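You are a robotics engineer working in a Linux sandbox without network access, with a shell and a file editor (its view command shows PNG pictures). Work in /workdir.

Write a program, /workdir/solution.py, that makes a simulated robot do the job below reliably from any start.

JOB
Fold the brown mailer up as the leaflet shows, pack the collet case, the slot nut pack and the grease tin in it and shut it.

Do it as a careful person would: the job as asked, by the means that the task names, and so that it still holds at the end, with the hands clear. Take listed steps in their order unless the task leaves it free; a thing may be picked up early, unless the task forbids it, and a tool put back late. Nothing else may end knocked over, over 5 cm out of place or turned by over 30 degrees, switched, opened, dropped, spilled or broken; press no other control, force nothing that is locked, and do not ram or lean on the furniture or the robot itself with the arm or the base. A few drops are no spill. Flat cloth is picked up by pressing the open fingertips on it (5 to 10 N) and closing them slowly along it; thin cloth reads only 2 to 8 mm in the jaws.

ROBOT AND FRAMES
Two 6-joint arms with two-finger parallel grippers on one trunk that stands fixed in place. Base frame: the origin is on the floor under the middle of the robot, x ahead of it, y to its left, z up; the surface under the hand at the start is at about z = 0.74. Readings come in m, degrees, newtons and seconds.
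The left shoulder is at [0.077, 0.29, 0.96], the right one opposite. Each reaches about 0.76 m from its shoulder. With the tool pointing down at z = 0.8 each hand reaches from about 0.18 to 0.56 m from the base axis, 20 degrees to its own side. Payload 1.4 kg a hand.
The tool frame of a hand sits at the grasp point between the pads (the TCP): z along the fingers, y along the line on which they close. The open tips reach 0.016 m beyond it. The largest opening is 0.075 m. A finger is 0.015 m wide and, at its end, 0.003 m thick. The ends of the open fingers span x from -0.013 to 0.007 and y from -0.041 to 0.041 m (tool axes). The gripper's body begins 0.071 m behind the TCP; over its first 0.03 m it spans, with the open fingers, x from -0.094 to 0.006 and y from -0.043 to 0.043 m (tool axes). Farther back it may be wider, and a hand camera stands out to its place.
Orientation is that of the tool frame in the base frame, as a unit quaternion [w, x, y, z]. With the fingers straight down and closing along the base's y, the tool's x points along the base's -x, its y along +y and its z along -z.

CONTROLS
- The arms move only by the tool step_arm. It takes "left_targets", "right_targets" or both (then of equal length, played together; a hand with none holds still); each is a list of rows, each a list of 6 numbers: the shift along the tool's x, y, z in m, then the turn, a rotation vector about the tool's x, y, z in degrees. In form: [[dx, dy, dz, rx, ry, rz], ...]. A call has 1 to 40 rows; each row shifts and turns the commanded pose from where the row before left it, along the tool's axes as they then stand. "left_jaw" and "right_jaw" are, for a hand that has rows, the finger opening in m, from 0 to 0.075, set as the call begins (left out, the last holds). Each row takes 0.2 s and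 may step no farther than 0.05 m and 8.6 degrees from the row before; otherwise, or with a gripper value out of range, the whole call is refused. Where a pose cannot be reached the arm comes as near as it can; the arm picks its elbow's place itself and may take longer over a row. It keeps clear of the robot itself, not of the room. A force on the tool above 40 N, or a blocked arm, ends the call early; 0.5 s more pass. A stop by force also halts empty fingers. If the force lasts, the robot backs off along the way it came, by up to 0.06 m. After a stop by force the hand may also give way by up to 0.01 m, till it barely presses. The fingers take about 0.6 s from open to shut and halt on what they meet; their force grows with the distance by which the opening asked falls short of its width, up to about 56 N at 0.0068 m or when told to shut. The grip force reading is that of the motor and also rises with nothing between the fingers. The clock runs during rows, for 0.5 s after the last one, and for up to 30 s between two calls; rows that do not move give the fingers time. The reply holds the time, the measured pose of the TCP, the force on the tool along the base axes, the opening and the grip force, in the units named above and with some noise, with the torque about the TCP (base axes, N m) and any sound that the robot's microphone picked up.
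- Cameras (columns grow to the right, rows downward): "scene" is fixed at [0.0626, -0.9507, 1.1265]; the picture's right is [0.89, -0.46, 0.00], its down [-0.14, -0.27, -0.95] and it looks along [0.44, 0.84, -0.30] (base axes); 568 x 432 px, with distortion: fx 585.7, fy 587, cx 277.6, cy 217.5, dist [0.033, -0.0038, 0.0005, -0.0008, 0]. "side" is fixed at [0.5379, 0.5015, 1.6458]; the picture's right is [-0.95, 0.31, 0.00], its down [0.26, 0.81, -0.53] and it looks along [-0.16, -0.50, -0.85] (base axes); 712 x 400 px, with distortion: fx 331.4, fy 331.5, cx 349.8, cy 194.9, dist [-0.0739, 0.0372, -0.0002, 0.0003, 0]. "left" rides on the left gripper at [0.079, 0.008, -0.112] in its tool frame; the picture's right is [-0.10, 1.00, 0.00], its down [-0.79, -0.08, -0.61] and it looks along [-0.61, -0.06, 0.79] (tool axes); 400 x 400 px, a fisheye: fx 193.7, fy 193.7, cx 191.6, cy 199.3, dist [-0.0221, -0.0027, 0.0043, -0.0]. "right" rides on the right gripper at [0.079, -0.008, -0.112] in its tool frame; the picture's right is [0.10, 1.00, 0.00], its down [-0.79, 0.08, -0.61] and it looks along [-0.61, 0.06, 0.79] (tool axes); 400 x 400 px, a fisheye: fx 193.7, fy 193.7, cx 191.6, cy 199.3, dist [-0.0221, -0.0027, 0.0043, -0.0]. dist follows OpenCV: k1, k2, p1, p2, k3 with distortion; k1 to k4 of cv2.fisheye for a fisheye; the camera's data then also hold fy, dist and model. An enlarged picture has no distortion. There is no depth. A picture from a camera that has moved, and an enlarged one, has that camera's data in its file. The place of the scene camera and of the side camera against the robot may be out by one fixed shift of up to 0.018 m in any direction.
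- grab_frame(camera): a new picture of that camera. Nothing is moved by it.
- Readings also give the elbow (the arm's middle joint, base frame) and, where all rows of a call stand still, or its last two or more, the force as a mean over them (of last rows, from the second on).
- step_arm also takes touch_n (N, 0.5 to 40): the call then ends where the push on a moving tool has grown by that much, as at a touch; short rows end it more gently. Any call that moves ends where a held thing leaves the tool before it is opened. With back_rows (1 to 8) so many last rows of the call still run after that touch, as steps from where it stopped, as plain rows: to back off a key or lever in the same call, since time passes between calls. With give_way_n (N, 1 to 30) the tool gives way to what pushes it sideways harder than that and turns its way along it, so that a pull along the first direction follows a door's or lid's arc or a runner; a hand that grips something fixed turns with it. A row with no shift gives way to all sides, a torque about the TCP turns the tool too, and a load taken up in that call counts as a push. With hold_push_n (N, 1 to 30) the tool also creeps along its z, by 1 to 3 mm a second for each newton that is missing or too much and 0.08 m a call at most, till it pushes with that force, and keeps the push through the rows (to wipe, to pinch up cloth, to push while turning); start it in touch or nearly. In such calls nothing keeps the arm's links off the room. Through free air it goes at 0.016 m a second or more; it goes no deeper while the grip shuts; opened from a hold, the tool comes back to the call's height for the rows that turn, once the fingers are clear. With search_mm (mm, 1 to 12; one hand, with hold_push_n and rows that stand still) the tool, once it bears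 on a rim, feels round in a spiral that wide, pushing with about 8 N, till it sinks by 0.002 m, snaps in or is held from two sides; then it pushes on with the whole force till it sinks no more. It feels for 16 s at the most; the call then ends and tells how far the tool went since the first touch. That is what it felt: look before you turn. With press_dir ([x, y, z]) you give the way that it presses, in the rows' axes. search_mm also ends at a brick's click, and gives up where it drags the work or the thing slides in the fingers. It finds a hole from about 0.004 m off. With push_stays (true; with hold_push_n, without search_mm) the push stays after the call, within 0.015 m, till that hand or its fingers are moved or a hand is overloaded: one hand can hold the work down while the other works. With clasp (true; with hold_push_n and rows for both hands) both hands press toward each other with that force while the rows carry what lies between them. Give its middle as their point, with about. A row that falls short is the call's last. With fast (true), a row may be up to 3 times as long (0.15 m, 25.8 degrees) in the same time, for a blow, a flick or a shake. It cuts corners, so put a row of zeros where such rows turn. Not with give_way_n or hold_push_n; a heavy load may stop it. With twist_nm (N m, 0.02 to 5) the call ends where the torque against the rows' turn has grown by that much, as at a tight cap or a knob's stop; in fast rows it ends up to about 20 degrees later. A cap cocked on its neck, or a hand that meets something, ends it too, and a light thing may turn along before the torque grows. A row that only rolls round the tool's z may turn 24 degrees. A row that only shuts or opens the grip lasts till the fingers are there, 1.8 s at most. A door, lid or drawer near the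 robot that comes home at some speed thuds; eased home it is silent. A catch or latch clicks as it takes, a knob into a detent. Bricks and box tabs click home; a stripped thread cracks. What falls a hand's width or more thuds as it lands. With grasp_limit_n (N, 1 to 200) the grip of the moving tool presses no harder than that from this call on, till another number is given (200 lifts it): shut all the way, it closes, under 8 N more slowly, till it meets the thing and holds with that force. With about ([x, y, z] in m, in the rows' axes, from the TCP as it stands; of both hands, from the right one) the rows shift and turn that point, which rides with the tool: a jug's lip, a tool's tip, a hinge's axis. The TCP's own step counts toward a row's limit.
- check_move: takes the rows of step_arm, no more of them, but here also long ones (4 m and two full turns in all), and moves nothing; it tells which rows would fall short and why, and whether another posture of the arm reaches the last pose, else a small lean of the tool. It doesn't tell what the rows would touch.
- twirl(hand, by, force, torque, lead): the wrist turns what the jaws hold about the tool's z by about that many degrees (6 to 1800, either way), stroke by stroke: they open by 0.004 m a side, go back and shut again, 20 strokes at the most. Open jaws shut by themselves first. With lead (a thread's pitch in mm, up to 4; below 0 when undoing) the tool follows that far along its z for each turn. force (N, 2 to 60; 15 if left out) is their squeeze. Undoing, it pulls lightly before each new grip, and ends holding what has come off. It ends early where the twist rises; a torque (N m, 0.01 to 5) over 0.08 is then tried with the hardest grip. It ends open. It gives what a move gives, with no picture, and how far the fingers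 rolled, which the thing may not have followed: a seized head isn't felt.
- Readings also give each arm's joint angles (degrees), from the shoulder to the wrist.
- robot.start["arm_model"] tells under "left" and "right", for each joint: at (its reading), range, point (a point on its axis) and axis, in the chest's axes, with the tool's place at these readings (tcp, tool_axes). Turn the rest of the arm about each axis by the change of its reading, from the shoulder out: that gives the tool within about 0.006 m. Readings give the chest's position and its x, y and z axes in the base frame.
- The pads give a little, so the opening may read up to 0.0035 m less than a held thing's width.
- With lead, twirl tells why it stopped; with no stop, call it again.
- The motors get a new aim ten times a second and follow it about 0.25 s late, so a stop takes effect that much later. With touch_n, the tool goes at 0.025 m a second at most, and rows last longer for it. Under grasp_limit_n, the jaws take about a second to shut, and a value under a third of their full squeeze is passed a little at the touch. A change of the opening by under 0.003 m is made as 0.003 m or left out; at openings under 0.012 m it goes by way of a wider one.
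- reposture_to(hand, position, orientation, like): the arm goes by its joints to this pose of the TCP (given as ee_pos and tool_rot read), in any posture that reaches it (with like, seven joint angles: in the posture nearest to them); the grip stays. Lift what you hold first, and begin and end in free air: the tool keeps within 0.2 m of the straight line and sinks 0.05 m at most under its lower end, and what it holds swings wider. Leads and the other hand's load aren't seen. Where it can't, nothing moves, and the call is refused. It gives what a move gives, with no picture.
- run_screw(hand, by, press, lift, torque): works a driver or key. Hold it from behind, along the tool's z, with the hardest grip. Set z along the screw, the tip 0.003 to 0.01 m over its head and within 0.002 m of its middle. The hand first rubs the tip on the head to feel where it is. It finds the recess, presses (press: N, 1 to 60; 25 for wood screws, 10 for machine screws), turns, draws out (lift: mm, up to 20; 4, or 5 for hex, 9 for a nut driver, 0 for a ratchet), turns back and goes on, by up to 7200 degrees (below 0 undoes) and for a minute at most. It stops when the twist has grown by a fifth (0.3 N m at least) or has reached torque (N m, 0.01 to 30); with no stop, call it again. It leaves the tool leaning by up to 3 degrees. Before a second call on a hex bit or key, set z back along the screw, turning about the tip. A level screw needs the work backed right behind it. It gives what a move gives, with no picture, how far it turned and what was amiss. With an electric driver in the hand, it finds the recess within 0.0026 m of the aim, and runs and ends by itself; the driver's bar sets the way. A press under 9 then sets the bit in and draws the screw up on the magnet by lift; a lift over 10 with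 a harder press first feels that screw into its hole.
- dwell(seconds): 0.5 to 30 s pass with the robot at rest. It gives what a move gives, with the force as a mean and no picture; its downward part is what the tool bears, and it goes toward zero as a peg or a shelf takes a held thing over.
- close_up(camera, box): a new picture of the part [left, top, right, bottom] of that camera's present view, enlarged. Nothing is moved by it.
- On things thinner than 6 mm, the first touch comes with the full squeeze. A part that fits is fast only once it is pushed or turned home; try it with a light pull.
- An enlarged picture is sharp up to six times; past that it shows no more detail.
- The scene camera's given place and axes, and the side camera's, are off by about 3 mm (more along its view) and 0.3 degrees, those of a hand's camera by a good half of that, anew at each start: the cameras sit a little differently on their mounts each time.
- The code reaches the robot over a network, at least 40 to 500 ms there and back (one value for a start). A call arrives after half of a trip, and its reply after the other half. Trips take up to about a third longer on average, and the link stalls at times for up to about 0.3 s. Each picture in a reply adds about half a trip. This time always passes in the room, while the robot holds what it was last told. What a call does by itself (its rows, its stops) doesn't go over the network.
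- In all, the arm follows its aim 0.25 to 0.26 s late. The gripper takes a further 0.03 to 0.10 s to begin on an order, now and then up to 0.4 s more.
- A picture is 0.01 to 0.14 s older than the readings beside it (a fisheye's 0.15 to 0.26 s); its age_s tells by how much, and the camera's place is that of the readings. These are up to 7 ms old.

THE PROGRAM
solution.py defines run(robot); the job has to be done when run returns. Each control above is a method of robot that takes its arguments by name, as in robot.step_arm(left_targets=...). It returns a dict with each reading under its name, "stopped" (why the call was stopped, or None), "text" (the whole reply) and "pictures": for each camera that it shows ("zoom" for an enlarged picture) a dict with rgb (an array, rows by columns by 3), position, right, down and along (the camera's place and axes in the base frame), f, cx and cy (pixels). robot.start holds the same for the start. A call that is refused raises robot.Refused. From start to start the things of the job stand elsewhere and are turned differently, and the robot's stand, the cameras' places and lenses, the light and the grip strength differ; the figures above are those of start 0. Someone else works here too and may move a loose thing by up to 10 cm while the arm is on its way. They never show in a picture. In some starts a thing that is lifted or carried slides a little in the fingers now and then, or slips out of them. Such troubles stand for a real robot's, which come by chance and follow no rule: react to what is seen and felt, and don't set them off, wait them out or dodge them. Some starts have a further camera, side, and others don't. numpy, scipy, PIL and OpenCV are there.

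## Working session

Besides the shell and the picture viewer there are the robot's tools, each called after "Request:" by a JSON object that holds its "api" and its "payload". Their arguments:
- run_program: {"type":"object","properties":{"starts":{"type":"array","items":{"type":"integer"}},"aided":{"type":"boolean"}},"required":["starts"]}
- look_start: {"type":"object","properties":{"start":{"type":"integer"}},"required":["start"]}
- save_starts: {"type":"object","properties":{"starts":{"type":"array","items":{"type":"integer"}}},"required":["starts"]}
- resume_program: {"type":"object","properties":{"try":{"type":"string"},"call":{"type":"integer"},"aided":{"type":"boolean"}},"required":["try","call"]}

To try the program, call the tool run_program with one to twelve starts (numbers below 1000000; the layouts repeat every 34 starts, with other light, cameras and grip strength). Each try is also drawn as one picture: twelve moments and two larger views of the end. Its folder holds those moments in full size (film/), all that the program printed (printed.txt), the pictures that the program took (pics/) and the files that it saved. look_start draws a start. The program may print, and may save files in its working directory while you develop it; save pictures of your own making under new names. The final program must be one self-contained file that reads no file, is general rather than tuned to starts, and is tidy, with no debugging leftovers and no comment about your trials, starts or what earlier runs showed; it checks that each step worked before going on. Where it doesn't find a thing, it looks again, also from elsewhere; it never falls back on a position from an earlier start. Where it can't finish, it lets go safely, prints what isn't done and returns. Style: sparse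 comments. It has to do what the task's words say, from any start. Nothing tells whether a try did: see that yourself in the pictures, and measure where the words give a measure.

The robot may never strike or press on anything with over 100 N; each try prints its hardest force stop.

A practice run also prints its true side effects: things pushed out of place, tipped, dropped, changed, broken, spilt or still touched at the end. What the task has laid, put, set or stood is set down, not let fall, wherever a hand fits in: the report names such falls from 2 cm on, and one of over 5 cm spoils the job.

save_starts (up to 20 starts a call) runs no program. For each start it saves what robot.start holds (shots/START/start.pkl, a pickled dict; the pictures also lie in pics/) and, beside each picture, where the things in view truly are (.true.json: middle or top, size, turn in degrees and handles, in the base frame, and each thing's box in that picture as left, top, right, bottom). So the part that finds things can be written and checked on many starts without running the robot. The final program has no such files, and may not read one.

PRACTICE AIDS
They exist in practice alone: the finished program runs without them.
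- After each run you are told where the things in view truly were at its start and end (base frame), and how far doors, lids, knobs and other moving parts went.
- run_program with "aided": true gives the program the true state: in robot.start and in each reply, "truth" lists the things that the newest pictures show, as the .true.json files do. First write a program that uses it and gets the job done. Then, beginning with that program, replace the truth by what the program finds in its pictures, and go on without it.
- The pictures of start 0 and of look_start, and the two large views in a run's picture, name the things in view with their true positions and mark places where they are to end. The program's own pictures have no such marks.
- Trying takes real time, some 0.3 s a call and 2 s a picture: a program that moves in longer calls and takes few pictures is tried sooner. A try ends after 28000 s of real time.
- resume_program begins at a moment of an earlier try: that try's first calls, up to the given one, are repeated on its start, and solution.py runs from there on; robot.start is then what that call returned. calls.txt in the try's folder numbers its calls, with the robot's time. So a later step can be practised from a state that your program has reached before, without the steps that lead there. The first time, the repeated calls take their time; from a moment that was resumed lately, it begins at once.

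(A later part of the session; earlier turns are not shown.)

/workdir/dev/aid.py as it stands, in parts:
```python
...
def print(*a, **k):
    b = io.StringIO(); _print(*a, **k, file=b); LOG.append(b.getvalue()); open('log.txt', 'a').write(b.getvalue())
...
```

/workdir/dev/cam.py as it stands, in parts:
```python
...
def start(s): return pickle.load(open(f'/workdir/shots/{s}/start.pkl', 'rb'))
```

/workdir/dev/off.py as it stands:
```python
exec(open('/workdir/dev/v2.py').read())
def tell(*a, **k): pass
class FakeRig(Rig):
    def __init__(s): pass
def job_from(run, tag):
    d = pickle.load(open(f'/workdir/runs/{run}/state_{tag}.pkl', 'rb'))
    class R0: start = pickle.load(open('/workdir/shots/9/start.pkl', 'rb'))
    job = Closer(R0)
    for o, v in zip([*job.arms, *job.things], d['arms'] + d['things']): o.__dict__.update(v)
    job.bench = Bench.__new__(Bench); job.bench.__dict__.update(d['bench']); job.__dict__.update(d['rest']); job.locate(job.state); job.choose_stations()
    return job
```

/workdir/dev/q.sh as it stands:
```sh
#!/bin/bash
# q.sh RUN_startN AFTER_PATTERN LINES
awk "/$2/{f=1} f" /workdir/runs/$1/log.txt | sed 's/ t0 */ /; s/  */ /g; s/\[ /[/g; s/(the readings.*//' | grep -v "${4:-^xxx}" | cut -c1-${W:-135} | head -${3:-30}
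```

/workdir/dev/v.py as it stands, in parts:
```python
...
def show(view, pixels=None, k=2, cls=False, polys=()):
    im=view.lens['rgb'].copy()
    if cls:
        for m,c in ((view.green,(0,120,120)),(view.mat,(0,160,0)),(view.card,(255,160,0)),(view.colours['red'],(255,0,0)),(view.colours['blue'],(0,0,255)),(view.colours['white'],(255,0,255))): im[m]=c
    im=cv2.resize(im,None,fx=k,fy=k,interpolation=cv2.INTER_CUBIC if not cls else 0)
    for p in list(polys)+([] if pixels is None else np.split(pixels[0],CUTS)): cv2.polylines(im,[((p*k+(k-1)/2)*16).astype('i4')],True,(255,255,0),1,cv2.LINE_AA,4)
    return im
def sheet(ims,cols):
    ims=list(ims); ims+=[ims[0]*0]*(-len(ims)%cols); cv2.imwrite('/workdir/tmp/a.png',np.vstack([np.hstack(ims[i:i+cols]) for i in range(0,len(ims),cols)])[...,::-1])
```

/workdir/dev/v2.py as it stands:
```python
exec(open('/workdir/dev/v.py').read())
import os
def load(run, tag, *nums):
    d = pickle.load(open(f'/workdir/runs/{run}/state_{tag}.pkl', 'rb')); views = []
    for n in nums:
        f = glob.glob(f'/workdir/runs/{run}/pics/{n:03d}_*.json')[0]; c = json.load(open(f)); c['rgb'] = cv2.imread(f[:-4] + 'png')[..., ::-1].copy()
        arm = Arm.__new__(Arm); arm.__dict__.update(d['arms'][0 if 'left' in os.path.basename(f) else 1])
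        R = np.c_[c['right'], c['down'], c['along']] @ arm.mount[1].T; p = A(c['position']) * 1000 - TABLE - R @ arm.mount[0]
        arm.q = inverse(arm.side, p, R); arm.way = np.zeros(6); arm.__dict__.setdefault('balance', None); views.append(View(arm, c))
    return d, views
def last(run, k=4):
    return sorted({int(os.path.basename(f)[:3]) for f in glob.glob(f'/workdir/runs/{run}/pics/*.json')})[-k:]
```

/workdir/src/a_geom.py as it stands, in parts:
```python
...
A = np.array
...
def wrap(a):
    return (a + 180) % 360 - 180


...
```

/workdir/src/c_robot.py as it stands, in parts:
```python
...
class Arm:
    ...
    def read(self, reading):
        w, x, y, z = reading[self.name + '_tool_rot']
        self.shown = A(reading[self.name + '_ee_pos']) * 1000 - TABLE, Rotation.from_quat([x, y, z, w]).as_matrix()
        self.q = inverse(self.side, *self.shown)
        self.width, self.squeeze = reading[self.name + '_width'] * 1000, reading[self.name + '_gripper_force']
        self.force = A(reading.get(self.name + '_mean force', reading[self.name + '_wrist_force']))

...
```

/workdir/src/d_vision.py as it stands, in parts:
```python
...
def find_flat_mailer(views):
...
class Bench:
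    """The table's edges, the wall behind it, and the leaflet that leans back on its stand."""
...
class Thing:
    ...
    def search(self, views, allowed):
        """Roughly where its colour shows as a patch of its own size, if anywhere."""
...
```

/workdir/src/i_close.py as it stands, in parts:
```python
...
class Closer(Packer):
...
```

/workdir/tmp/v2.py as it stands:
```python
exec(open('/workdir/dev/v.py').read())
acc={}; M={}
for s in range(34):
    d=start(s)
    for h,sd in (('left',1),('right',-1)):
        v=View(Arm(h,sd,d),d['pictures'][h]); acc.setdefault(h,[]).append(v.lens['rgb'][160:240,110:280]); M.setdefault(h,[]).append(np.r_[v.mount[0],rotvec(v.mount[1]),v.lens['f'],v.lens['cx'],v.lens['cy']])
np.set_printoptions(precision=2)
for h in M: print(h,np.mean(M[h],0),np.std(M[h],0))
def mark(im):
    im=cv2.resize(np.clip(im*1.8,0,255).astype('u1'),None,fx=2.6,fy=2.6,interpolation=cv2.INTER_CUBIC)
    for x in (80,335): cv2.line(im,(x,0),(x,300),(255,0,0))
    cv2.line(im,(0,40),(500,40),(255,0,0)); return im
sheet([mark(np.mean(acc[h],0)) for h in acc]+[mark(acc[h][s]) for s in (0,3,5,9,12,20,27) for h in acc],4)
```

Request:
{"api": "save_starts", "payload": {"starts": [500,501,502,503,504,505,506,507,508,509,510,511,512,513,514,515,516,517,518,519]}}

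```text
shots/500: start.pkl, pics/000_scene.true.json, pics/000_right.true.json, pics/000_left.true.json, pics/000_side.true.json
shots/501: start.pkl, pics/000_scene.true.json, pics/000_right.true.json, pics/000_left.true.json, pics/000_side.true.json
shots/502: start.pkl, pics/000_scene.true.json, pics/000_right.true.json, pics/000_left.true.json, pics/000_side.true.json
shots/503: start.pkl, pics/000_scene.true.json, pics/000_right.true.json, pics/000_left.true.json, pics/000_side.true.json
shots/504: start.pkl, pics/000_scene.true.json, pics/000_right.true.json, pics/000_left.true.json, pics/000_side.true.json
shots/505: start.pkl, pics/000_scene.true.json, pics/000_right.true.json, pics/000_left.true.json, pics/000_side.true.json
shots/506: start.pkl, pics/000_scene.true.json, pics/000_right.true.json, pics/000_left.true.json, pics/000_side.true.json
shots/507: start.pkl, pics/000_scene.true.json, pics/000_right.true.json, pics/000_left.true.json, pics/000_side.true.json
shots/508: start.pkl, pics/000_scene.true.json, pics/000_right.true.json, pics/000_left.true.json, pics/000_side.true.json
shots/509: start.pkl, pics/000_scene.true.json, pics/000_right.true.json, pics/000_left.true.json, pics/000_side.true.json
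shots/510: start.pkl, pics/000_scene.true.json, pics/000_right.true.json, pics/000_left.true.json, pics/000_side.true.json
shots/511: start.pkl, pics/000_scene.true.json, pics/000_right.true.json, pics/000_left.true.json, pics/000_side.true.json
shots/512: start.pkl, pics/000_scene.true.json, pics/000_right.true.json, pics/000_left.true.json, pics/000_side.true.json
shots/513: start.pkl, pics/000_scene.true.json, pics/000_right.true.json, pics/000_left.true.json, pics/000_side.true.json
shots/514: start.pkl, pics/000_scene.true.json, pics/000_right.true.json, pics/000_left.true.json, pics/000_side.true.json
shots/515: start.pkl, pics/000_scene.true.json, pics/000_right.true.json, pics/000_left.true.json, pics/000_side.true.json
shots/516: start.pkl, pics/000_scene.true.json, pics/000_right.true.json, pics/000_left.true.json, pics/000_side.true.json
shots/517: start.pkl, pics/000_scene.true.json, pics/000_right.true.json, pics/000_left.true.json, pics/000_side.true.json
shots/518: start.pkl, pics/000_scene.true.json, pics/000_right.true.json, pics/000_left.true.json, pics/000_side.true.json
shots/519: start.pkl, pics/000_scene.true.json, pics/000_right.true.json, pics/000_left.true.json, pics/000_side.true.json
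```

Request:
{"api": "save_starts", "payload": {"starts": [520,521,522,523,524,525,526,527,528,529,530,531,532,533,534,535,536,537,538,539]}}

```text
shots/520: start.pkl, pics/000_scene.true.json, pics/000_right.true.json, pics/000_left.true.json, pics/000_side.true.json
shots/521: start.pkl, pics/000_scene.true.json, pics/000_right.true.json, pics/000_left.true.json, pics/000_side.true.json
shots/522: start.pkl, pics/000_scene.true.json, pics/000_right.true.json, pics/000_left.true.json, pics/000_side.true.json
shots/523: start.pkl, pics/000_scene.true.json, pics/000_right.true.json, pics/000_left.true.json, pics/000_side.true.json
shots/524: start.pkl, pics/000_scene.true.json, pics/000_right.true.json, pics/000_left.true.json, pics/000_side.true.json
shots/525: start.pkl, pics/000_scene.true.json, pics/000_right.true.json, pics/000_left.true.json, pics/000_side.true.json
shots/526: start.pkl, pics/000_scene.true.json, pics/000_right.true.json, pics/000_left.true.json, pics/000_side.true.json
shots/527: start.pkl, pics/000_scene.true.json, pics/000_right.true.json, pics/000_left.true.json, pics/000_side.true.json
shots/528: start.pkl, pics/000_scene.true.json, pics/000_right.true.json, pics/000_left.true.json, pics/000_side.true.json
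shots/529: start.pkl, pics/000_scene.true.json, pics/000_right.true.json, pics/000_left.true.json, pics/000_side.true.json
shots/530: start.pkl, pics/000_scene.true.json, pics/000_right.true.json, pics/000_left.true.json, pics/000_side.true.json
shots/531: start.pkl, pics/000_scene.true.json, pics/000_right.true.json, pics/000_left.true.json, pics/000_side.true.json
shots/532: start.pkl, pics/000_scene.true.json, pics/000_right.true.json, pics/000_left.true.json, pics/000_side.true.json
shots/533: start.pkl, pics/000_scene.true.json, pics/000_right.true.json, pics/000_left.true.json, pics/000_side.true.json
shots/534: start.pkl, pics/000_scene.true.json, pics/000_right.true.json, pics/000_left.true.json, pics/000_side.true.json
shots/535: start.pkl, pics/000_scene.true.json, pics/000_right.true.json, pics/000_left.true.json, pics/000_side.true.json
shots/536: start.pkl, pics/000_scene.true.json, pics/000_right.true.json, pics/000_left.true.json, pics/000_side.true.json
shots/537: start.pkl, pics/000_scene.true.json, pics/000_right.true.json, pics/000_left.true.json, pics/000_side.true.json
shots/538: start.pkl, pics/000_scene.true.json, pics/000_right.true.json, pics/000_left.true.json, pics/000_side.true.json
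shots/539: start.pkl, pics/000_scene.true.json, pics/000_right.true.json, pics/000_left.true.json, pics/000_side.true.json
```

Request:
{"api": "save_starts", "payload": {"starts": [540,541,542,543,544,545,546,547,548,549,550,551,552,553,554,555,556,557,558,559]}}

```text
shots/540: start.pkl, pics/000_scene.true.json, pics/000_right.true.json, pics/000_left.true.json, pics/000_side.true.json
shots/541: start.pkl, pics/000_scene.true.json, pics/000_right.true.json, pics/000_left.true.json, pics/000_side.true.json
shots/542: start.pkl, pics/000_scene.true.json, pics/000_right.true.json, pics/000_left.true.json, pics/000_side.true.json
shots/543: start.pkl, pics/000_scene.true.json, pics/000_right.true.json, pics/000_left.true.json, pics/000_side.true.json
shots/544: start.pkl, pics/000_scene.true.json, pics/000_right.true.json, pics/000_left.true.json, pics/000_side.true.json
shots/545: start.pkl, pics/000_scene.true.json, pics/000_right.true.json, pics/000_left.true.json, pics/000_side.true.json
shots/546: start.pkl, pics/000_scene.true.json, pics/000_right.true.json, pics/000_left.true.json, pics/000_side.true.json
shots/547: start.pkl, pics/000_scene.true.json, pics/000_right.true.json, pics/000_left.true.json, pics/000_side.true.json
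shots/548: start.pkl, pics/000_scene.true.json, pics/000_right.true.json, pics/000_left.true.json, pics/000_side.true.json
shots/549: start.pkl, pics/000_scene.true.json, pics/000_right.true.json, pics/000_left.true.json, pics/000_side.true.json
shots/550: start.pkl, pics/000_scene.true.json, pics/000_right.true.json, pics/000_left.true.json, pics/000_side.true.json
shots/551: start.pkl, pics/000_scene.true.json, pics/000_right.true.json, pics/000_left.true.json, pics/000_side.true.json
shots/552: start.pkl, pics/000_scene.true.json, pics/000_right.true.json, pics/000_left.true.json, pics/000_side.true.json
shots/553: start.pkl, pics/000_scene.true.json, pics/000_right.true.json, pics/000_left.true.json, pics/000_side.true.json
shots/554: start.pkl, pics/000_scene.true.json, pics/000_right.true.json, pics/000_left.true.json, pics/000_side.true.json
shots/555: start.pkl, pics/000_scene.true.json, pics/000_right.true.json, pics/000_left.true.json, pics/000_side.true.json
shots/556: start.pkl, pics/000_scene.true.json, pics/000_right.true.json, pics/000_left.true.json, pics/000_side.true.json
shots/557: start.pkl, pics/000_scene.true.json, pics/000_right.true.json, pics/000_left.true.json, pics/000_side.true.json
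shots/558: start.pkl, pics/000_scene.true.json, pics/000_right.true.json, pics/000_left.true.json, pics/000_side.true.json
shots/559: start.pkl, pics/000_scene.true.json, pics/000_right.true.json, pics/000_left.true.json, pics/000_side.true.json
```

Request:
{"api": "save_starts", "payload": {"starts": [560,561,562,563,564,565,566,567,568,569,570,571,572,573,574,575,576,577,578,579]}}

```text
shots/560: start.pkl, pics/000_scene.true.json, pics/000_right.true.json, pics/000_left.true.json, pics/000_side.true.json
shots/561: start.pkl, pics/000_scene.true.json, pics/000_right.true.json, pics/000_left.true.json, pics/000_side.true.json
shots/562: start.pkl, pics/000_scene.true.json, pics/000_right.true.json, pics/000_left.true.json, pics/000_side.true.json
shots/563: start.pkl, pics/000_scene.true.json, pics/000_right.true.json, pics/000_left.true.json, pics/000_side.true.json
shots/564: start.pkl, pics/000_scene.true.json, pics/000_right.true.json, pics/000_left.true.json, pics/000_side.true.json
shots/565: start.pkl, pics/000_scene.true.json, pics/000_right.true.json, pics/000_left.true.json, pics/000_side.true.json
shots/566: start.pkl, pics/000_scene.true.json, pics/000_right.true.json, pics/000_left.true.json, pics/000_side.true.json
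shots/567: start.pkl, pics/000_scene.true.json, pics/000_right.true.json, pics/000_left.true.json, pics/000_side.true.json
shots/568: start.pkl, pics/000_scene.true.json, pics/000_right.true.json, pics/000_left.true.json, pics/000_side.true.json
shots/569: start.pkl, pics/000_scene.true.json, pics/000_right.true.json, pics/000_left.true.json, pics/000_side.true.json
shots/570: start.pkl, pics/000_scene.true.json, pics/000_right.true.json, pics/000_left.true.json, pics/000_side.true.json
shots/571: start.pkl, pics/000_scene.true.json, pics/000_right.true.json, pics/000_left.true.json, pics/000_side.true.json
shots/572: start.pkl, pics/000_scene.true.json, pics/000_right.true.json, pics/000_left.true.json, pics/000_side.true.json
shots/573: start.pkl, pics/000_scene.true.json, pics/000_right.true.json, pics/000_left.true.json, pics/000_side.true.json
shots/574: start.pkl, pics/000_scene.true.json, pics/000_right.true.json, pics/000_left.true.json, pics/000_side.true.json
shots/575: start.pkl, pics/000_scene.true.json, pics/000_right.true.json, pics/000_left.true.json, pics/000_side.true.json
shots/576: start.pkl, pics/000_scene.true.json, pics/000_right.true.json, pics/000_left.true.json, pics/000_side.true.json
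shots/577: start.pkl, pics/000_scene.true.json, pics/000_right.true.json, pics/000_left.true.json, pics/000_side.true.json
shots/578: start.pkl, pics/000_scene.true.json, pics/000_right.true.json, pics/000_left.true.json, pics/000_side.true.json
shots/579: start.pkl, pics/000_scene.true.json, pics/000_right.true.json, pics/000_left.true.json, pics/000_side.true.json
```

```bash
cd /workdir; cat > tmp/t3.py <<'E'
exec(open('/workdir/dev/off.py').read())
rows = []; bad = []
for s in range(500, 580):
    class R0: start = pickle.load(open(f'/workdir/shots/{s}/start.pkl', 'rb'))
    j = Closer(R0); T = {}
    for cam in ('scene', 'side', 'left', 'right'):
        t = json.load(open(f'shots/{s}/pics/000_{cam}.true.json')); t = t if isinstance(t, list) else t.get('things', t)
        T.update({x['name']: x for x in t})
    b = Bench(j.views); st = find_flat_mailer(j.views); m = T['brown mailer']
    e = A([*(st[:2] - A(m['centre'][:2]) * 1000), wrap(st[2] - m['yaw'])])
    if abs(e).max() > 30 or abs(e[2]) > 10: bad.append((s, 'mailer', e))
    if abs(b.wall - b.near - 500) > 45: bad.append((s, 'table', b.near, b.wall))
    for v in j.views:
        g = v.lens['rgb'][..., 1].astype('f4'); mat = cv2.erode(v.mat.astype('u1'), np.ones((9, 9))) > 0
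        noise = np.std((g - cv2.GaussianBlur(g, (0, 0), 2))[mat]); sharp = np.percentile(np.hypot(*np.gradient(cv2.GaussianBlur(v.warmth, (0, 0), .6)))[cv2.dilate(v.card.astype('u1'), np.ones((5, 5))) > 0], 98)
        rows.append((s, v, *v.arm.balance, noise, sharp, (v.lens['rgb'].max(2) > 250)[v.card].mean()))
print(bad); X = A([r[2:] for r in rows]); np.set_printoptions(precision=2); print(np.percentile(X, (0, 2, 10, 50, 90, 98, 100), axis=0))
pick = [X[:, 0].argmin(), X[:, 0].argmax(), X[:, 2].argmin(), X[:, 2].argmax(), X[:, 3].argmax(), X[:, 4].argmin()]; print([(rows[k][0], rows[k][1].arm.name) for k in pick])
sheet([cv2.resize(im, (300, 300)) for im in [show(rows[k][1], k=1) for k in pick] + [show(rows[k][1], k=1, cls=True) for k in pick]], 6)
E
python3 tmp/t3.py
```

```text
[(508, 'table', np.float64(140.0), np.float64(700.0)), (525, 'table', np.float64(240.0), np.float64(790.0)), (576, 'table', np.float64(145.0), np.float64(715.0))]
[[-0.08 -0.08  4.33  0.84 11.59  0.  ]
 [-0.07 -0.07  4.39  0.88 12.75  0.  ]
 [-0.04 -0.05  4.46  0.94 13.7   0.  ]
 [-0.   -0.    4.58  1.34 15.83  0.  ]
 [ 0.04  0.05  4.73  2.02 18.33  0.  ]
 [ 0.06  0.07  4.81  2.36 21.48  0.  ]
 [ 0.1   0.08  4.9   2.5  24.1   0.  ]]
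[(551, 'right'), (559, 'right'), (546, 'left'), (523, 'right'), (556, 'left'), (552, 'right')]
```

View /workdir/tmp/a.png

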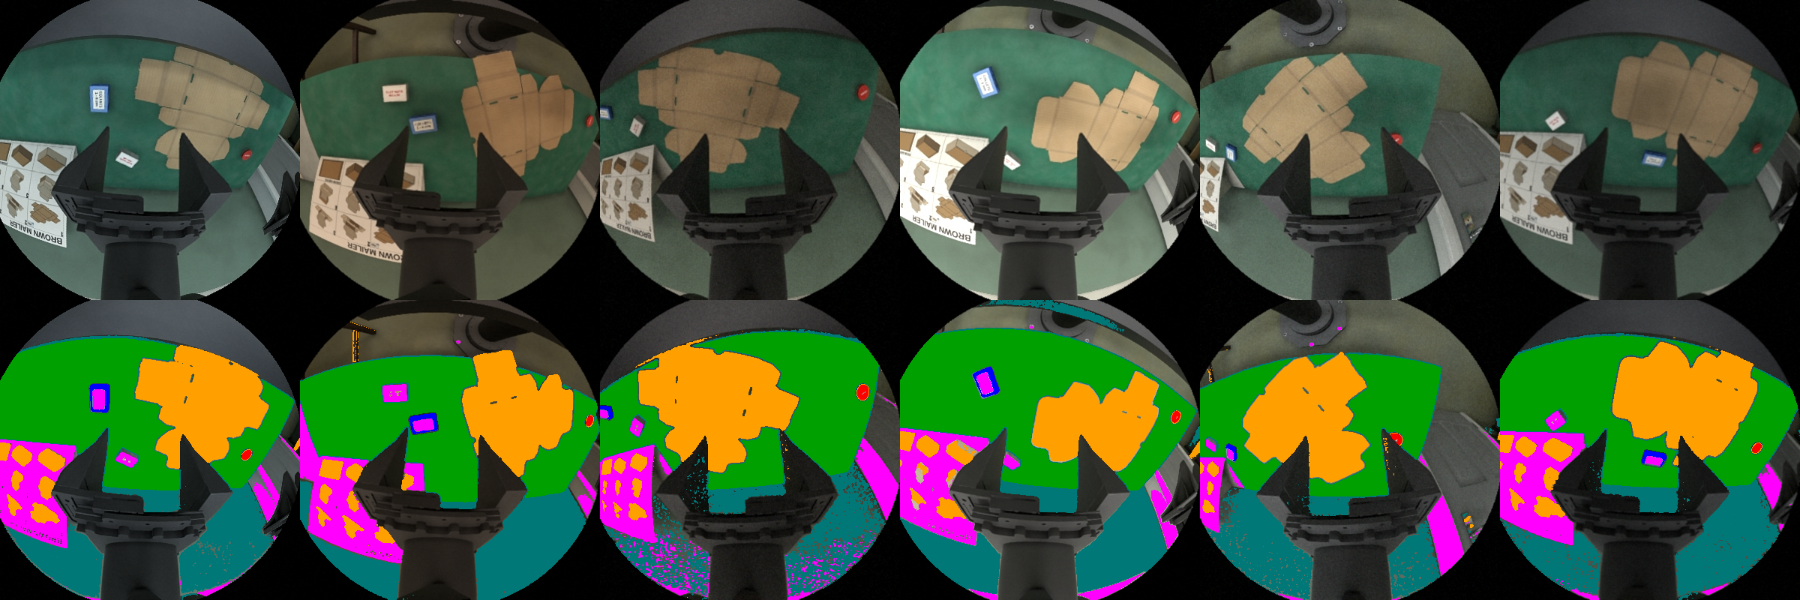

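```bash
cd /workdir; grep -h "down at" runs/113_*/log.txt | grep -v "w[0-9]\.[0-9] " | sed 's/|.*//; s/.*down at//' | tr -s ' ' | awk '{printf "%s; ", $0}'; echo; dev/q.sh 113_start127 "saved w" 40 "seen"; dev/q.sh 113_start124 "saved w" 42 "seen"
```

```text
 [-51 -6 3] F [ 1 0 -5] w41.9 ;  [47 -8 1] F [ 1 1 -5] w37.7 ;  [ 8 -12 13] F [ 1 3 -8] w43.4 ;  [-55 -6 5] F [ 1 2 -3] w41.4 ;  [49 -9 8] F [ 0 0 -8] w37.2 ;  [ -3 -13 0] F [ 0 1 -4] w42.8 ;  [-51 -6 6] F [ 1 0 -3] w41.4 ;  [ 46 -10 4] F [ 0 0 -4] w37.4 ;  [ -3 -15 0] F [ 0 1 -6] w44.0 ;  [-52 -5 2] F [ 0 1 -4] w41.4 ;  [49 -8 7] F [ 1 2 -8] w37.2 ;  [ -1 -15 3] F [ 0 -1 -4] w42.9 ;  [-53 -5 4] F [ 0 2 -3] w41.5 ;  [47 -5 5] F [ 1 2 -6] w37.2 ;  [ -3 -14 0] F [ 1 1 -4] w43.0 ;  [-53 -4 4] F [ 1 2 -3] w41.7 ;  [49 -6 3] F [ 1 0 -6] w37.5 ;  [ -3 -14 1] F [ 0 1 -6] w43.0 ;  [-49 -4 8] F [ 1 2 -4] w41.3 ;  [48 -8 4] F [ 1 1 -4] w37.4 ;  [ -2 -13 5] F [ 1 3 -7] w43.4 ;  [-51 -4 4] F [-1 1 -3] w41.4 ;  [47 -8 3] F [ 1 2 -5] w37.4 ;  [ -4 -16 -1] F [-1 -1 0] w39.9 ;  [-53 -5 0] F [ 0 -1 -4] w41.9 ;  [49 -7 3] F [ 0 0 -4] w37.5 ;  [ -5 -15 1] F [ 1 0 -2] w43.0 ;  [-51 -6 4] F [ 1 2 -4] w41.5 ;  [50 -4 5] F [ 1 2 -6] w37.4 ;  [ -3 -14 1] F [ 0 1 -6] w43.7 ; 
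== saved w at call 352 t=732
[355] collet [220. -343.5] err [-2. 4.5] 1
[365] collet [239. -345.5] err [-1. 2.5] 0
[371] collet [240. -342.5] err [0. 5.5] 1
 [376] text: right hand short: row 4 (row 4: the arm would meet the robot's body; short by 0.003 m and 0.0 degrees)
[379] collet [239.5 -342.5] err [-0.5 5.5] 0
[384] collet [240. -343.] err [0. 5.] 1
[393] down at [-51 -4 4] F [-1 1 -3] w41.4 | 395,32 y-90.0 back=89
[399] {'coll': ([51, -4, 13], 0), 'slot': ([238, -142, 11], 0), 'grea': ([-248, -157, 9], 0)} | 395,32 y-90.0 
[402] slot n [251.5 -202.5] err [-1.5 3.5] 1
[414] slot n [242. -228.] err [-0. 3.] 0
[420] slot n [241. -228.] err [-1. 3.] 0
[434] down at [47 -8 3] F [1 2 -5] w37.4 | 395,32 y-90.0 
[440] {'coll': ([51, -4, 13], 0), 'slot': ([-46, -5, 14], 0), 'grea': ([-248, -157, 9], 0)} | 395,32 y-90.0 
[443] grease [235. 285.5] err [-3. 5.5] 0
[457] down at [-4 -16 -1] F [-1 -1 0] w39.9 | 395,32 y-90.0 
[463] {'coll': ([51, -4, 13], 0), 'slot': ([-55, -3, 14], 0), 'grea': ([-196, -127, 9], 0)} | 395,32 y-90.0 
== saved p at call 463 t=920
[466] pinched at [-108 52 128] F [1 1 -2] w1.9 | 396,33 y-90.6 wingL=5
[466] pinched at [-108 53 127] F [1 0 -2] w2.1 | 396,33 y-90.6 
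[467] over at [-83 21 125] F [1 0 0] w1.9 | 398,33 y-90.6 back=91 lid=5 wingL=91 wingR=89
[468] tipped at [-83 -12 93] F [1 -1 -2] w2.1 | 400,33 y-90.9 lid=39
[477] off at [-36 -39 161] F [0 -2 -1] w0.0 | 399,33 y-90.0 tuck=4 wingL=86 wingR=86
[483] shim at [-84 -40 58] F [2 1 -7] w0.0 | 399,33 y-90.0 
[490] unshim at [-40 -57 87] F [0 2 -3] w0.0 | 399,33 y-90.0 lid=53 tuck=78 wingL=88 wingR=88 topR=82 innerR=97
[493] 52 86 at [-40 -56 86] F [0 4 -2] w0.0 | 401,33 y-90.6 
[494] 53 102 at [-39 -47 79] F [2 5 0] w0.0 | 401,33 y-90.6 lid=54 tuck=96
[495] 54 118 at [-36 -32 82] F [1 6 1] w0.0 | 401,33 y-90.6 tuck=120
[496] 62 116 at [-37 -33 73] F [0 3 0] w0.0 | 401,33 y-90.6 lid=61 tuck=122
[497] 68 110 at [-37 -35 66] F [0 2 -1] w0.0 | 401,33 y-90.6 lid=64 tuck=121
[498] 72 105 at [-37 -39 59] F [0 3 0] w0.0 | 401,33 y-90.6 lid=68 tuck=116
[499] off at [30 2 71] F [-1 -4 -3] w0.0 | 401,33 y-90.6 tuck=103
[500] (80, 8) at [29 0 56] F [-2 -3 -5] w0.0 | 401,33 y-90.6 lid=84 tuck=95
[501] (90, 12) at [28 -1 48] F [1 0 -14] w0.0 | 400,33 y-91.2 lid=91 tuck=88 wingL=89 wingR=89
[502] (90, 20) at [27 -2 47] F [0 0 -20] w0.0 | 400,33 y-91.2 
[504] off | 400,33 y-91.2 
== saved z at call 507 t=1026
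== saved w at call 586 t=1142
[589] collet [293.5 -327.5] err [-3.5 4.5] 0
 [590] text: right hand short: row 3 (row 3: the arm would meet the robot's body; short by 0.004 m and 0.0 degrees)
[593] collet [294. -326.5] err [-3. 5.5] 1
[598] collet [293.5 -327.5] err [-3.5 4.5] 0
 [603] text: right hand short: row 1 (row 1: the arm would meet the robot's body; short by 0.005 m and 0.0 degrees)
[606] collet [293. -327.5] err [-4. 4.5] 1
[611] collet [294. -327.] err [-3. 5.] 1
 [616] text: right hand short: row 3 (row 3: the arm would meet the robot's body; short by 0.006 m and 0.0 degrees)
[619] collet [293.5 -327.5] err [-3.5 4.5] 2
[624] collet [294. -327.5] err [-3. 4.5] 0
 [629] text: right hand short: row 1 (row 1: the arm would meet the robot's body; short by 0.006 m and 1.0 degrees)
[632] collet [294. -327.5] err [-3. 4.5] 1
[637] collet [293.5 -326.5] err [-3.5 5.5] 1
 [642] text: right hand short: row 1 (row 1: the arm would meet the robot's body; short by 0.004 m and 0.0 degrees)
[645] collet [294.5 -327.5] err [-2.5 4.5] -1
[650] collet [294. -326.5] err [-3. 5.5] 0
 [653] text: right hand short: row 1 (row 1: the arm would meet the robot's body; short by 0.003 m and 1.0 degrees)
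[656] collet [294. -325.5] err [-3. 6.5] 1
[661] collet [294. -325.5] err [-3. 6.5] 2
 [666] text: right hand short: row 2 (row 2: the arm would meet the robot's body; short by 0.006 m and 0.0 degrees)
[669] collet [294. -327.5] err [-3. 4.5] 1
[674] collet [294. -326.5] err [-3. 5.5] 1
 [677] text: right hand short: row 3 (row 3: the arm would meet the robot's body; short by 0.006 m and 0.0 degrees)
[680] collet [293.5 -326.5] err [-3.5 5.5] 2
packing the collet case: the collet case cannot be picked up
[692] collet [293.5 -326.5] err [-3.5 5.5] 0
 [695] text: right hand short: row 1 (row 1: the arm would meet the robot's body; short by 0.005 m and 0.0 degrees)
[698] collet [293.5 -327. ] err [-3.5 5. ] 0
[703] collet [294. -326.5] err [-3. 5.5] 0
 [708] text: right hand short: row 1 (row 1: the arm would meet the robot's body; short by 0.005 m and 0.0 degrees)
[711] collet [293.5 -326.5] err [-3.5 5.5] 1
[716] collet [293.5 -327.5] err [-3.5 4.5] 0
 [721] text: right hand short: row 1 (row 1: the arm would meet the robot's body; short by 0.006 m and 0.0 degrees)
[724] collet [293.5 -326.5] err [-3.5 5.5] 1
[729] collet [293.5 -326.5] err [-3.5 5.5] 3
[741] down at [-49 -4 8] F [1 2 -4] w41.3 | 396,31 y-90.5 
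[747] {'coll': ([47, -3, 13], 0), 'slot': ([244, -132, 11], 0), 'grea': ([-333, 130, 9], 0)} | 396,31 y-90.3 
[750] slot n [259.5 -207. ] err [-3.5 5. ] 0
[764] down at [48 -8 4] F [1 1 -4] w37.4 | 396,31 y-90.0 
[770] {'coll': ([47, -3, 13], 0), 'slot': ([-47, -5, 14], 0), 'grea': ([-333, 130, 9], 0)} | 396,31 y-90.3 
[773] grease [519. 370.5] err [-9. 7.5] 0
```

```bash
cd /workdir; W=150 dev/q.sh 113_start124 "saved e" 150 "slid\|eased\|prised\|let go\|scooped\|under\|slack\|^.[0-9]*. (9" | head -75
```

```text
== saved e at call 198 t=457
[202] straddle at [-98 0 3] F [0 -2 -8] w43.7 | 379,98 y-87.6 
[229] ears at [-93 9 21] F [0 0 0] w2.4 | 379,98 y-87.8 feL=88 beL=88
[230] ears held at [-95 4 6] F [-1 -1 -10] w2.8 | 379,98 y-87.8 front=89 back=92 lid=-1 beR=90 wingR=-3 topR=41
[235] down at [-97 2 5] F [1 1 -10] w2.8 | 377,102 y-87.3 front=89
[239] shut 23.6 at [-85 4 23] F [-2 -1 2] w8.8 | 376,102 y-87.7 outerR=90 topR=70 innerR=110
[252] shut 16.9 at [-86 4 20] F [-1 -1 0] w9.1 | 376,102 y-87.7 front=91
[268] ears at [-93 5 20] F [0 0 0] w2.8 | 377,101 y-87.9 topR=70
[269] ears held at [-95 4 9] F [0 0 -11] w2.8 | 377,101 y-87.9 innerR=105
[270] shut 34.7 at [-87 6 21] F [-1 0 0] w8.8 | 377,101 y-87.9 innerR=111
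[288] ears at [-94 9 15] F [0 1 -1] w2.8 | 377,100 y-87.7 back=82 innerR=105
[289] ears held at [-94 4 3] F [0 1 -12] w2.8 | 377,100 y-87.6 back=92
[290] shut 19.5 at [-87 5 20] F [0 0 0] w8.8 | 377,100 y-87.6 topR=68 innerR=112
[299] shut 24.9 at [-87 6 21] F [0 -1 0] w8.8 | 377,100 y-87.9 
[317] ears at [-93 5 17] F [0 1 0] w2.8 | 377,100 y-87.4 front=85 back=90 innerR=105
[318] ears held at [-93 5 6] F [0 0 -10] w2.8 | 377,100 y-87.4 front=90 back=92
[319] shut 22.7 at [-87 6 22] F [-1 0 0] w8.8 | 377,100 y-87.5 topR=69 innerR=111
[335] out | 376,101 y-87.4 front=84 back=81 feL=86 beL=78 wingL=4 feR=84 beR=80 outerR=52 topR=52 innerR=65
[340] seen [370.9 106.8 -87.1] err [-5.1 5.8 0.4] topR=52/62 innerR=65/49
[344] straddle at [-99 -1 3] F [0 -2 -10] w44.1 | 376,101 y-87.2 
[346] caught | 376,101 y-87.4 back=78 feR=86 beR=84 outerR=72 topR=50 innerR=64
[347] caught | 376,101 y-87.4 front=82 feR=88 beR=90 outerR=81 topR=43 innerR=75
[348] caught | 376,101 y-87.3 back=80 outerR=87 topR=59 innerR=80
[356] ears at [-94 8 18] F [0 0 0] w2.8 | 376,101 y-87.6 beL=86
[357] ears held at [-95 4 5] F [0 -2 -9] w3.2 | 376,101 y-87.6 front=89 back=92 feR=89
[359] shut 24.7 at [-88 3 18] F [-2 -1 0] w8.8 | 375,104 y-87.6 feL=89 beL=88 outerR=90 topR=68 innerR=112
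[371] shut 31.8 at [-86 3 18] F [-1 -1 0] w8.8 | 375,104 y-87.4 t1 
[391] ears at [-93 2 17] F [0 0 0] w2.8 | 374,104 y-87.3 front=85 back=89 innerR=105
[392] ears held at [-95 1 5] F [1 -2 -10] w2.8 | 374,104 y-87.3 front=91 back=92 feL=90 beL=90
[393] shut 32.1 at [-86 5 23] F [0 0 0] w8.8 | 374,104 y-87.3 topR=69 innerR=111
[419] ears at [-95 6 13] F [0 1 -1] w2.8 | 373,105 y-86.9 feL=89
[420] ears held at [-96 5 3] F [1 0 -12] w2.8 | 373,105 y-86.9 feL=90
[421] shut 17.1 at [-85 5 21] F [0 0 0] w8.8 | 373,105 y-86.9 
[430] shut 16.4 at [-84 5 20] F [-1 -1 0] w8.8 | 373,105 y-86.9 
[446] ears at [-92 10 20] F [0 0 0] w2.4 | 373,103 y-87.1 front=85 innerR=104
[447] ears held at [-94 8 9] F [1 0 -12] w2.8 | 373,103 y-87.1 
[448] shut 25.8 at [-86 4 21] F [-1 0 0] w8.8 | 373,104 y-87.1 topR=67 innerR=113
[467] out | 372,104 y-86.9 front=84 back=81 feL=87 beL=78 feR=84 beR=80 outerR=52 topR=51 innerR=66
[472] seen [366.9 110.3 -86.3] err [-5.1 6.3 0.5] topR=51/60 innerR=66/48
[476] straddle at [-100 -1 3] F [0 -2 -6] w44.1 | 372,104 y-86.9 
[478] caught | 372,104 y-86.9 back=78 feR=86 beR=85 outerR=73 topR=49 innerR=64
[479] caught | 372,104 y-86.8 front=82 feR=88 beR=87 outerR=81 topR=45 innerR=74
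[480] caught | 372,104 y-86.9 feR=89 beR=89 outerR=87 topR=56 innerR=81
[487] ears at [-94 5 14] F [0 0 0] w2.4 | 372,105 y-86.9 feL=85 beL=85
[488] ears held at [-99 3 3] F [0 -2 -9] w3.5 | 372,105 y-86.9 t1 front=91 back=88 feL=81 beL=81 topR=58 innerR=80
[490] shut 30.3 at [-89 2 19] F [-1 -1 0] w8.8 | 372,105 y-86.9 t1 outerR=90 topR=68 innerR=112
 [500] text: heard: click, click
[507] out | 367,105 y-88.8 beL=78
[514] seen [362.7 110. -88.4] err [-4.3 5. 0.4] 
[520] wall held at [-90 -1 9] F [0 0 -10] w8.8 | 367,105 y-88.8 
[551] shut 27.9 at [-90 2 25] F [-1 -1 1] w8.8 | 368,104 y-89.1 outerL=90 topL=70 innerL=110
 [555] text: heard: click, click
[562] out | 368,104 y-89.1 innerL=98
[569] seen [363.1 109.9 -88.8] err [-4.9 5.9 0.3] 
[586] seen [392.1 37.5 -90.3] err [-3.9 6.5 0. ] back=89/86 lid=0/4
== saved w at call 586 t=1142
[589] collet [293.5 -327.5] err [-3.5 4.5] 0
 [590] text: right hand short: row 3 (row 3: the arm would meet the robot's body; short by 0.004 m and 0.0 degrees)
[593] collet [294. -326.5] err [-3. 5.5] 1
[598] collet [293.5 -327.5] err [-3.5 4.5] 0
 [603] text: right hand short: row 1 (row 1: the arm would meet the robot's body; short by 0.005 m and 0.0 degrees)
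[606] collet [293. -327.5] err [-4. 4.5] 1
[611] collet [294. -327.] err [-3. 5.] 1
 [616] text: right hand short: row 3 (row 3: the arm would meet the robot's body; short by 0.006 m and 0.0 degrees)
[619] collet [293.5 -327.5] err [-3.5 4.5] 2
[624] collet [294. -327.5] err [-3. 4.5] 0
 [629] text: right hand short: row 1 (row 1: the arm would meet the robot's body; short by 0.006 m and 1.0 degrees)
[632] collet [294. -327.5] err [-3. 4.5] 1
[637] collet [293.5 -326.5] err [-3.5 5.5] 1
 [642] text: right hand short: row 1 (row 1: the arm would meet the robot's body; short by 0.004 m and 0.0 degrees)
[645] collet [294.5 -327.5] err [-2.5 4.5] -1
[650] collet [294. -326.5] err [-3. 5.5] 0
 [653] text: right hand short: row 1 (row 1: the arm would meet the robot's body; short by 0.003 m and 1.0 degrees)
[656] collet [294. -325.5] err [-3. 6.5] 1
[661] collet [294. -325.5] err [-3. 6.5] 2
```

```bash
cd /workdir; for f in runs/113_*/log.txt; do echo -n "$(echo $f | grep -o 'start[0-9]*'): "; awk '/saved e/{f=1} /saved w/{f=0} f' $f | grep -o "shut [0-9.]*\|heard.*\|wall held\|caught" | sed 's/shut //; s/heard: //; s/click/C/g; s/, //; s/wall held/|/' | uniq | tr '\n' ' '; echo; done; W=130 dev/q.sh 113_start124 "^.239. shut" 34 "xxx"; W=130 dev/q.sh 113_start124 "^.490. shut" 10 "xxx"
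```

```text
start102: 
start103: 18.5 CC | 18.6 CC 
start104: 36.3 CC | 20.2 CC 
start106: 13.5 32.6 CC | 33.9 CC 
start107: 26.2 CC | 29.9 CC 
start108: 33.8 CC | 32.2 CC 
start109: 19.9 CC | 32.7 CC 
start110: 
start124: 23.6 16.9 34.7 19.5 24.9 22.7 caught 24.7 31.8 32.1 17.1 16.4 25.8 caught 30.3 CC | 27.9 CC 
start127: 33.6 CC | 25.6 CC 
start130: 35.0 CC | 38.2 CC 
start133: 37.6 CC | 37.5 CC 
[239] shut 23.6 at [-85 4 23] F [-2 -1 2] w8.8 | 376,102 y-87.7 outerR=90 topR=70 innerR=110
[241] eased 27.6 at [-86 4 23] F [-2 -1 0] w8.8 | 376,102 y-87.7 
[243] eased 21.0 at [-86 4 23] F [-1 -1 0] w8.8 | 376,102 y-87.7 
[244] slid 10 at [-86 3 22] F [-1 3 -9] w8.8 | 376,102 y-87.7 
[245] slid 14 at [-86 2 21] F [0 5 -17] w8.8 | 376,102 y-87.7 
[246] slid 18 at [-86 2 20] F [1 7 -23] w8.8 | 376,102 y-87.7 
[247] slid 22 at [-87 1 16] F [0 7 -27] w9.1 | 376,102 y-87.7 
[248] slid 26 at [-89 0 9] F [1 6 -25] w9.1 | 376,102 y-87.7 
[249] slid 30 at [-91 -1 3] F [0 4 -26] w9.1 | 376,102 y-87.7 topR=71 innerR=109
[252] shut 16.9 at [-86 4 20] F [-1 -1 0] w9.1 | 376,102 y-87.7 front=91
[253] slid 10 at [-86 3 18] F [-1 2 -5] w9.1 | 376,102 y-87.7 
[254] slid 14 at [-87 3 18] F [1 3 -13] w9.1 | 376,102 y-87.7 
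[255] slid 18 at [-86 2 16] F [0 5 -19] w8.8 | 376,102 y-87.7 
[256] slid 22 at [-87 2 15] F [1 6 -23] w9.1 | 376,102 y-87.7 
[257] slid 26 at [-88 2 9] F [0 6 -24] w9.1 | 377,102 y-87.6 
[258] slid 30 at [-90 0 2] F [-1 3 -25] w9.1 | 377,102 y-87.5 
[268] ears at [-93 5 20] F [0 0 0] w2.8 | 377,101 y-87.9 topR=70
[269] ears held at [-95 4 9] F [0 0 -11] w2.8 | 377,101 y-87.9 innerR=105
[270] shut 34.7 at [-87 6 21] F [-1 0 0] w8.8 | 377,101 y-87.9 innerR=111
[272] eased 26.1 at [-87 6 21] F [-1 0 0] w8.8 | 377,101 y-87.9 
[274] eased 11.9 at [-86 5 22] F [-1 0 0] w9.1 | 377,101 y-87.7 
[275] slid 10 at [-87 5 20] F [-1 1 -6] w9.1 | 377,101 y-87.7 
[276] slid 14 at [-87 4 18] F [0 3 -15] w9.1 | 377,101 y-87.7 
[277] slid 18 at [-87 5 13] F [-1 3 -16] w9.1 | 377,101 y-87.7 
[278] slid 22 at [-89 4 6] F [-2 2 -15] w9.1 | 377,101 y-87.7 
[288] ears at [-94 9 15] F [0 1 -1] w2.8 | 377,100 y-87.7 back=82 innerR=105
[289] ears held at [-94 4 3] F [0 1 -12] w2.8 | 377,100 y-87.6 back=92
[290] shut 19.5 at [-87 5 20] F [0 0 0] w8.8 | 377,100 y-87.6 topR=68 innerR=112
[291] slid 10 at [-88 4 19] F [-2 0 -6] w8.8 | 377,100 y-87.7 
[292] slid 14 at [-89 4 18] F [1 3 -15] w8.8 | 377,100 y-87.7 
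[293] slid 18 at [-89 3 18] F [2 6 -19] w8.8 | 377,100 y-87.7 
[294] slid 22 at [-89 3 14] F [3 7 -24] w9.5 | 377,100 y-87.7 
[295] slid 26 at [-90 3 9] F [2 4 -24] w9.1 | 377,100 y-87.7 topR=69 innerR=111
[296] slid 30 at [-93 1 2] F [0 4 -24] w9.1 | 377,100 y-87.7 
[490] shut 30.3 at [-89 2 19] F [-1 -1 0] w8.8 | 372,105 y-86.9 t1 outerR=90 topR=68 innerR=112
[492] eased 33.2 at [-90 1 19] F [-1 -1 0] w8.8 | 372,105 y-86.9 t1 topR=70 innerR=110
[494] eased 25.3 at [-89 1 19] F [-1 -1 0] w8.8 | 372,105 y-86.9 t1 
[496] eased 23.9 at [-89 1 19] F [0 0 0] w8.8 | 372,105 y-86.9 t1 topR=74 innerR=106
[498] eased 7.3 at [-89 2 19] F [0 0 0] w9.1 | 372,105 y-86.9 
[499] slid 10 at [-90 1 17] F [0 1 -6] w9.5 | 372,105 y-86.9 topR=76 innerR=105
 [500] text: heard: click, click
[500] slid 14 at [-90 0 10] F [-1 1 -9] w9.5 | 372,105 y-86.9 topR=81 innerR=100
[507] out | 367,105 y-88.8 beL=78
[514] seen [362.7 110. -88.4] err [-4.3 5. 0.4] 
```

```bash
cd /workdir; cat > dev/lock.py <<'E'
import sys,glob,re
for f in sorted(sum((glob.glob(f'/workdir/runs/{r}_*/log.txt') for r in sys.argv[1:]),[])):
    st={}; out=[]; on=False
    for l in open(f):
        if '|' in l:
            for k,v in re.findall(r'(\w+)=(-?\d+)(?![/\d])',l.split('|')[1]): st[k]=int(v)
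        if 'straddle' in l: on=True
        if 'wall held' in l: on=False
        m=re.search(r'shut [\d.]+ at \[(.*?)\]',l)
        if on and m: out.append(f"f{st.get('front')} b{st.get('back')} fe{st.get('feR')} be{st.get('beR')} t{st.get('topR')} u{m[1].split()[0]} v{m[1].split()[1]}")
        if on and 'heard' in l: out[-1]+=' '+'C'*l.count('click')
    if out: print(f.split('/')[3],' | '.join(out[:4]+out[4:][-1:]))
E
python3 dev/lock.py 113 10{0,1,2,3,4,5,6,7,8,9} 09{3,4,5,6,7,8,9}
```

```text
093_start68 f89 b85 fe90 be90 t70 u-90 v3 | f89 b85 fe90 be90 t70 u-90 v5 | f91 b91 fe90 be90 t76 u-90 v1 CC
093_start69 f91 b91 fe90 be90 t69 u-89 v2 CC
093_start72 f87 b89 fe90 be90 t71 u-89 v4 CC
093_start76 f88 b87 fe90 be90 t70 u-89 v7 CC
093_start82 f85 b89 fe90 be89 t69 u-90 v2 CC
093_start83 f87 b89 fe90 be90 t70 u-89 v4 CC
093_start84 f92 b88 fe90 be90 t72 u-89 v1 CC
093_start85 f93 b68 fe90 be89 t31 u-81 v5 | f93 b74 fe90 be89 t42 u-86 v6 | f92 b80 fe90 be89 t57 u-90 v2 | f90 b92 fe90 be89 t58 u-94 v0 | f89 b92 fe90 be90 t58 u-94 v-2
093_start91 f89 b87 fe90 be89 t70 u-90 v2 CC
093_start93 f92 b86 fe90 be90 t69 u-89 v4 | f92 b86 fe90 be90 t68 u-88 v4 | f92 b92 fe90 be90 t64 u-89 v4 | f85 b92 fe90 be90 t64 u-92 v-1 | f85 b92 fe89 be90 t62 u-92 v-2
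093_start96 f88 b91 fe90 be90 t70 u-91 v5 | f88 b91 fe90 be90 t74 u-91 v5 | f87 b91 fe90 be90 t75 u-91 v6 | f90 b91 fe90 be90 t75 u-91 v3 | f92 b91 fe90 be90 t79 u-90 v1 CC
093_start99 f83 b86 fe90 be90 t69 u-89 v5 | f83 b86 fe90 be90 t69 u-89 v6 CC
103_start85 f87 b88 fe89 be89 t55 u-88 v2 | f87 b88 fe89 be89 t55 u-87 v1 | f87 b88 fe89 be89 t55 u-88 v2 | f91 b92 fe89 be89 t54 u-88 v2 | f91 b92 fe89 be89 t54 u-88 v3
113_start103 f91 b89 fe90 be90 t69 u-87 v3 CC
113_start104 f92 b88 fe90 be90 t69 u-86 v4 CC
113_start106 f88 b89 fe90 be90 t70 u-86 v3 | f92 b92 fe90 be90 t78 u-88 v3 CC
113_start107 f85 b91 fe90 be90 t70 u-87 v3 CC
113_start108 f88 b87 fe90 be90 t69 u-88 v4 CC
113_start109 f85 b92 fe90 be90 t70 u-87 v4 CC
113_start124 f89 b92 fe89 be90 t70 u-85 v4 | f91 b92 fe89 be90 t71 u-86 v4 | f91 b92 fe89 be90 t70 u-87 v6 | f91 b92 fe89 be90 t68 u-87 v5 | f91 b88 fe89 be89 t68 u-89 v2 CC
113_start127 f88 b88 fe89 be90 t70 u-84 v5 CC
113_start130 f84 b89 fe90 be90 t70 u-87 v4 CC
113_start133 f84 b87 fe90 be90 t72 u-85 v6 CC
```

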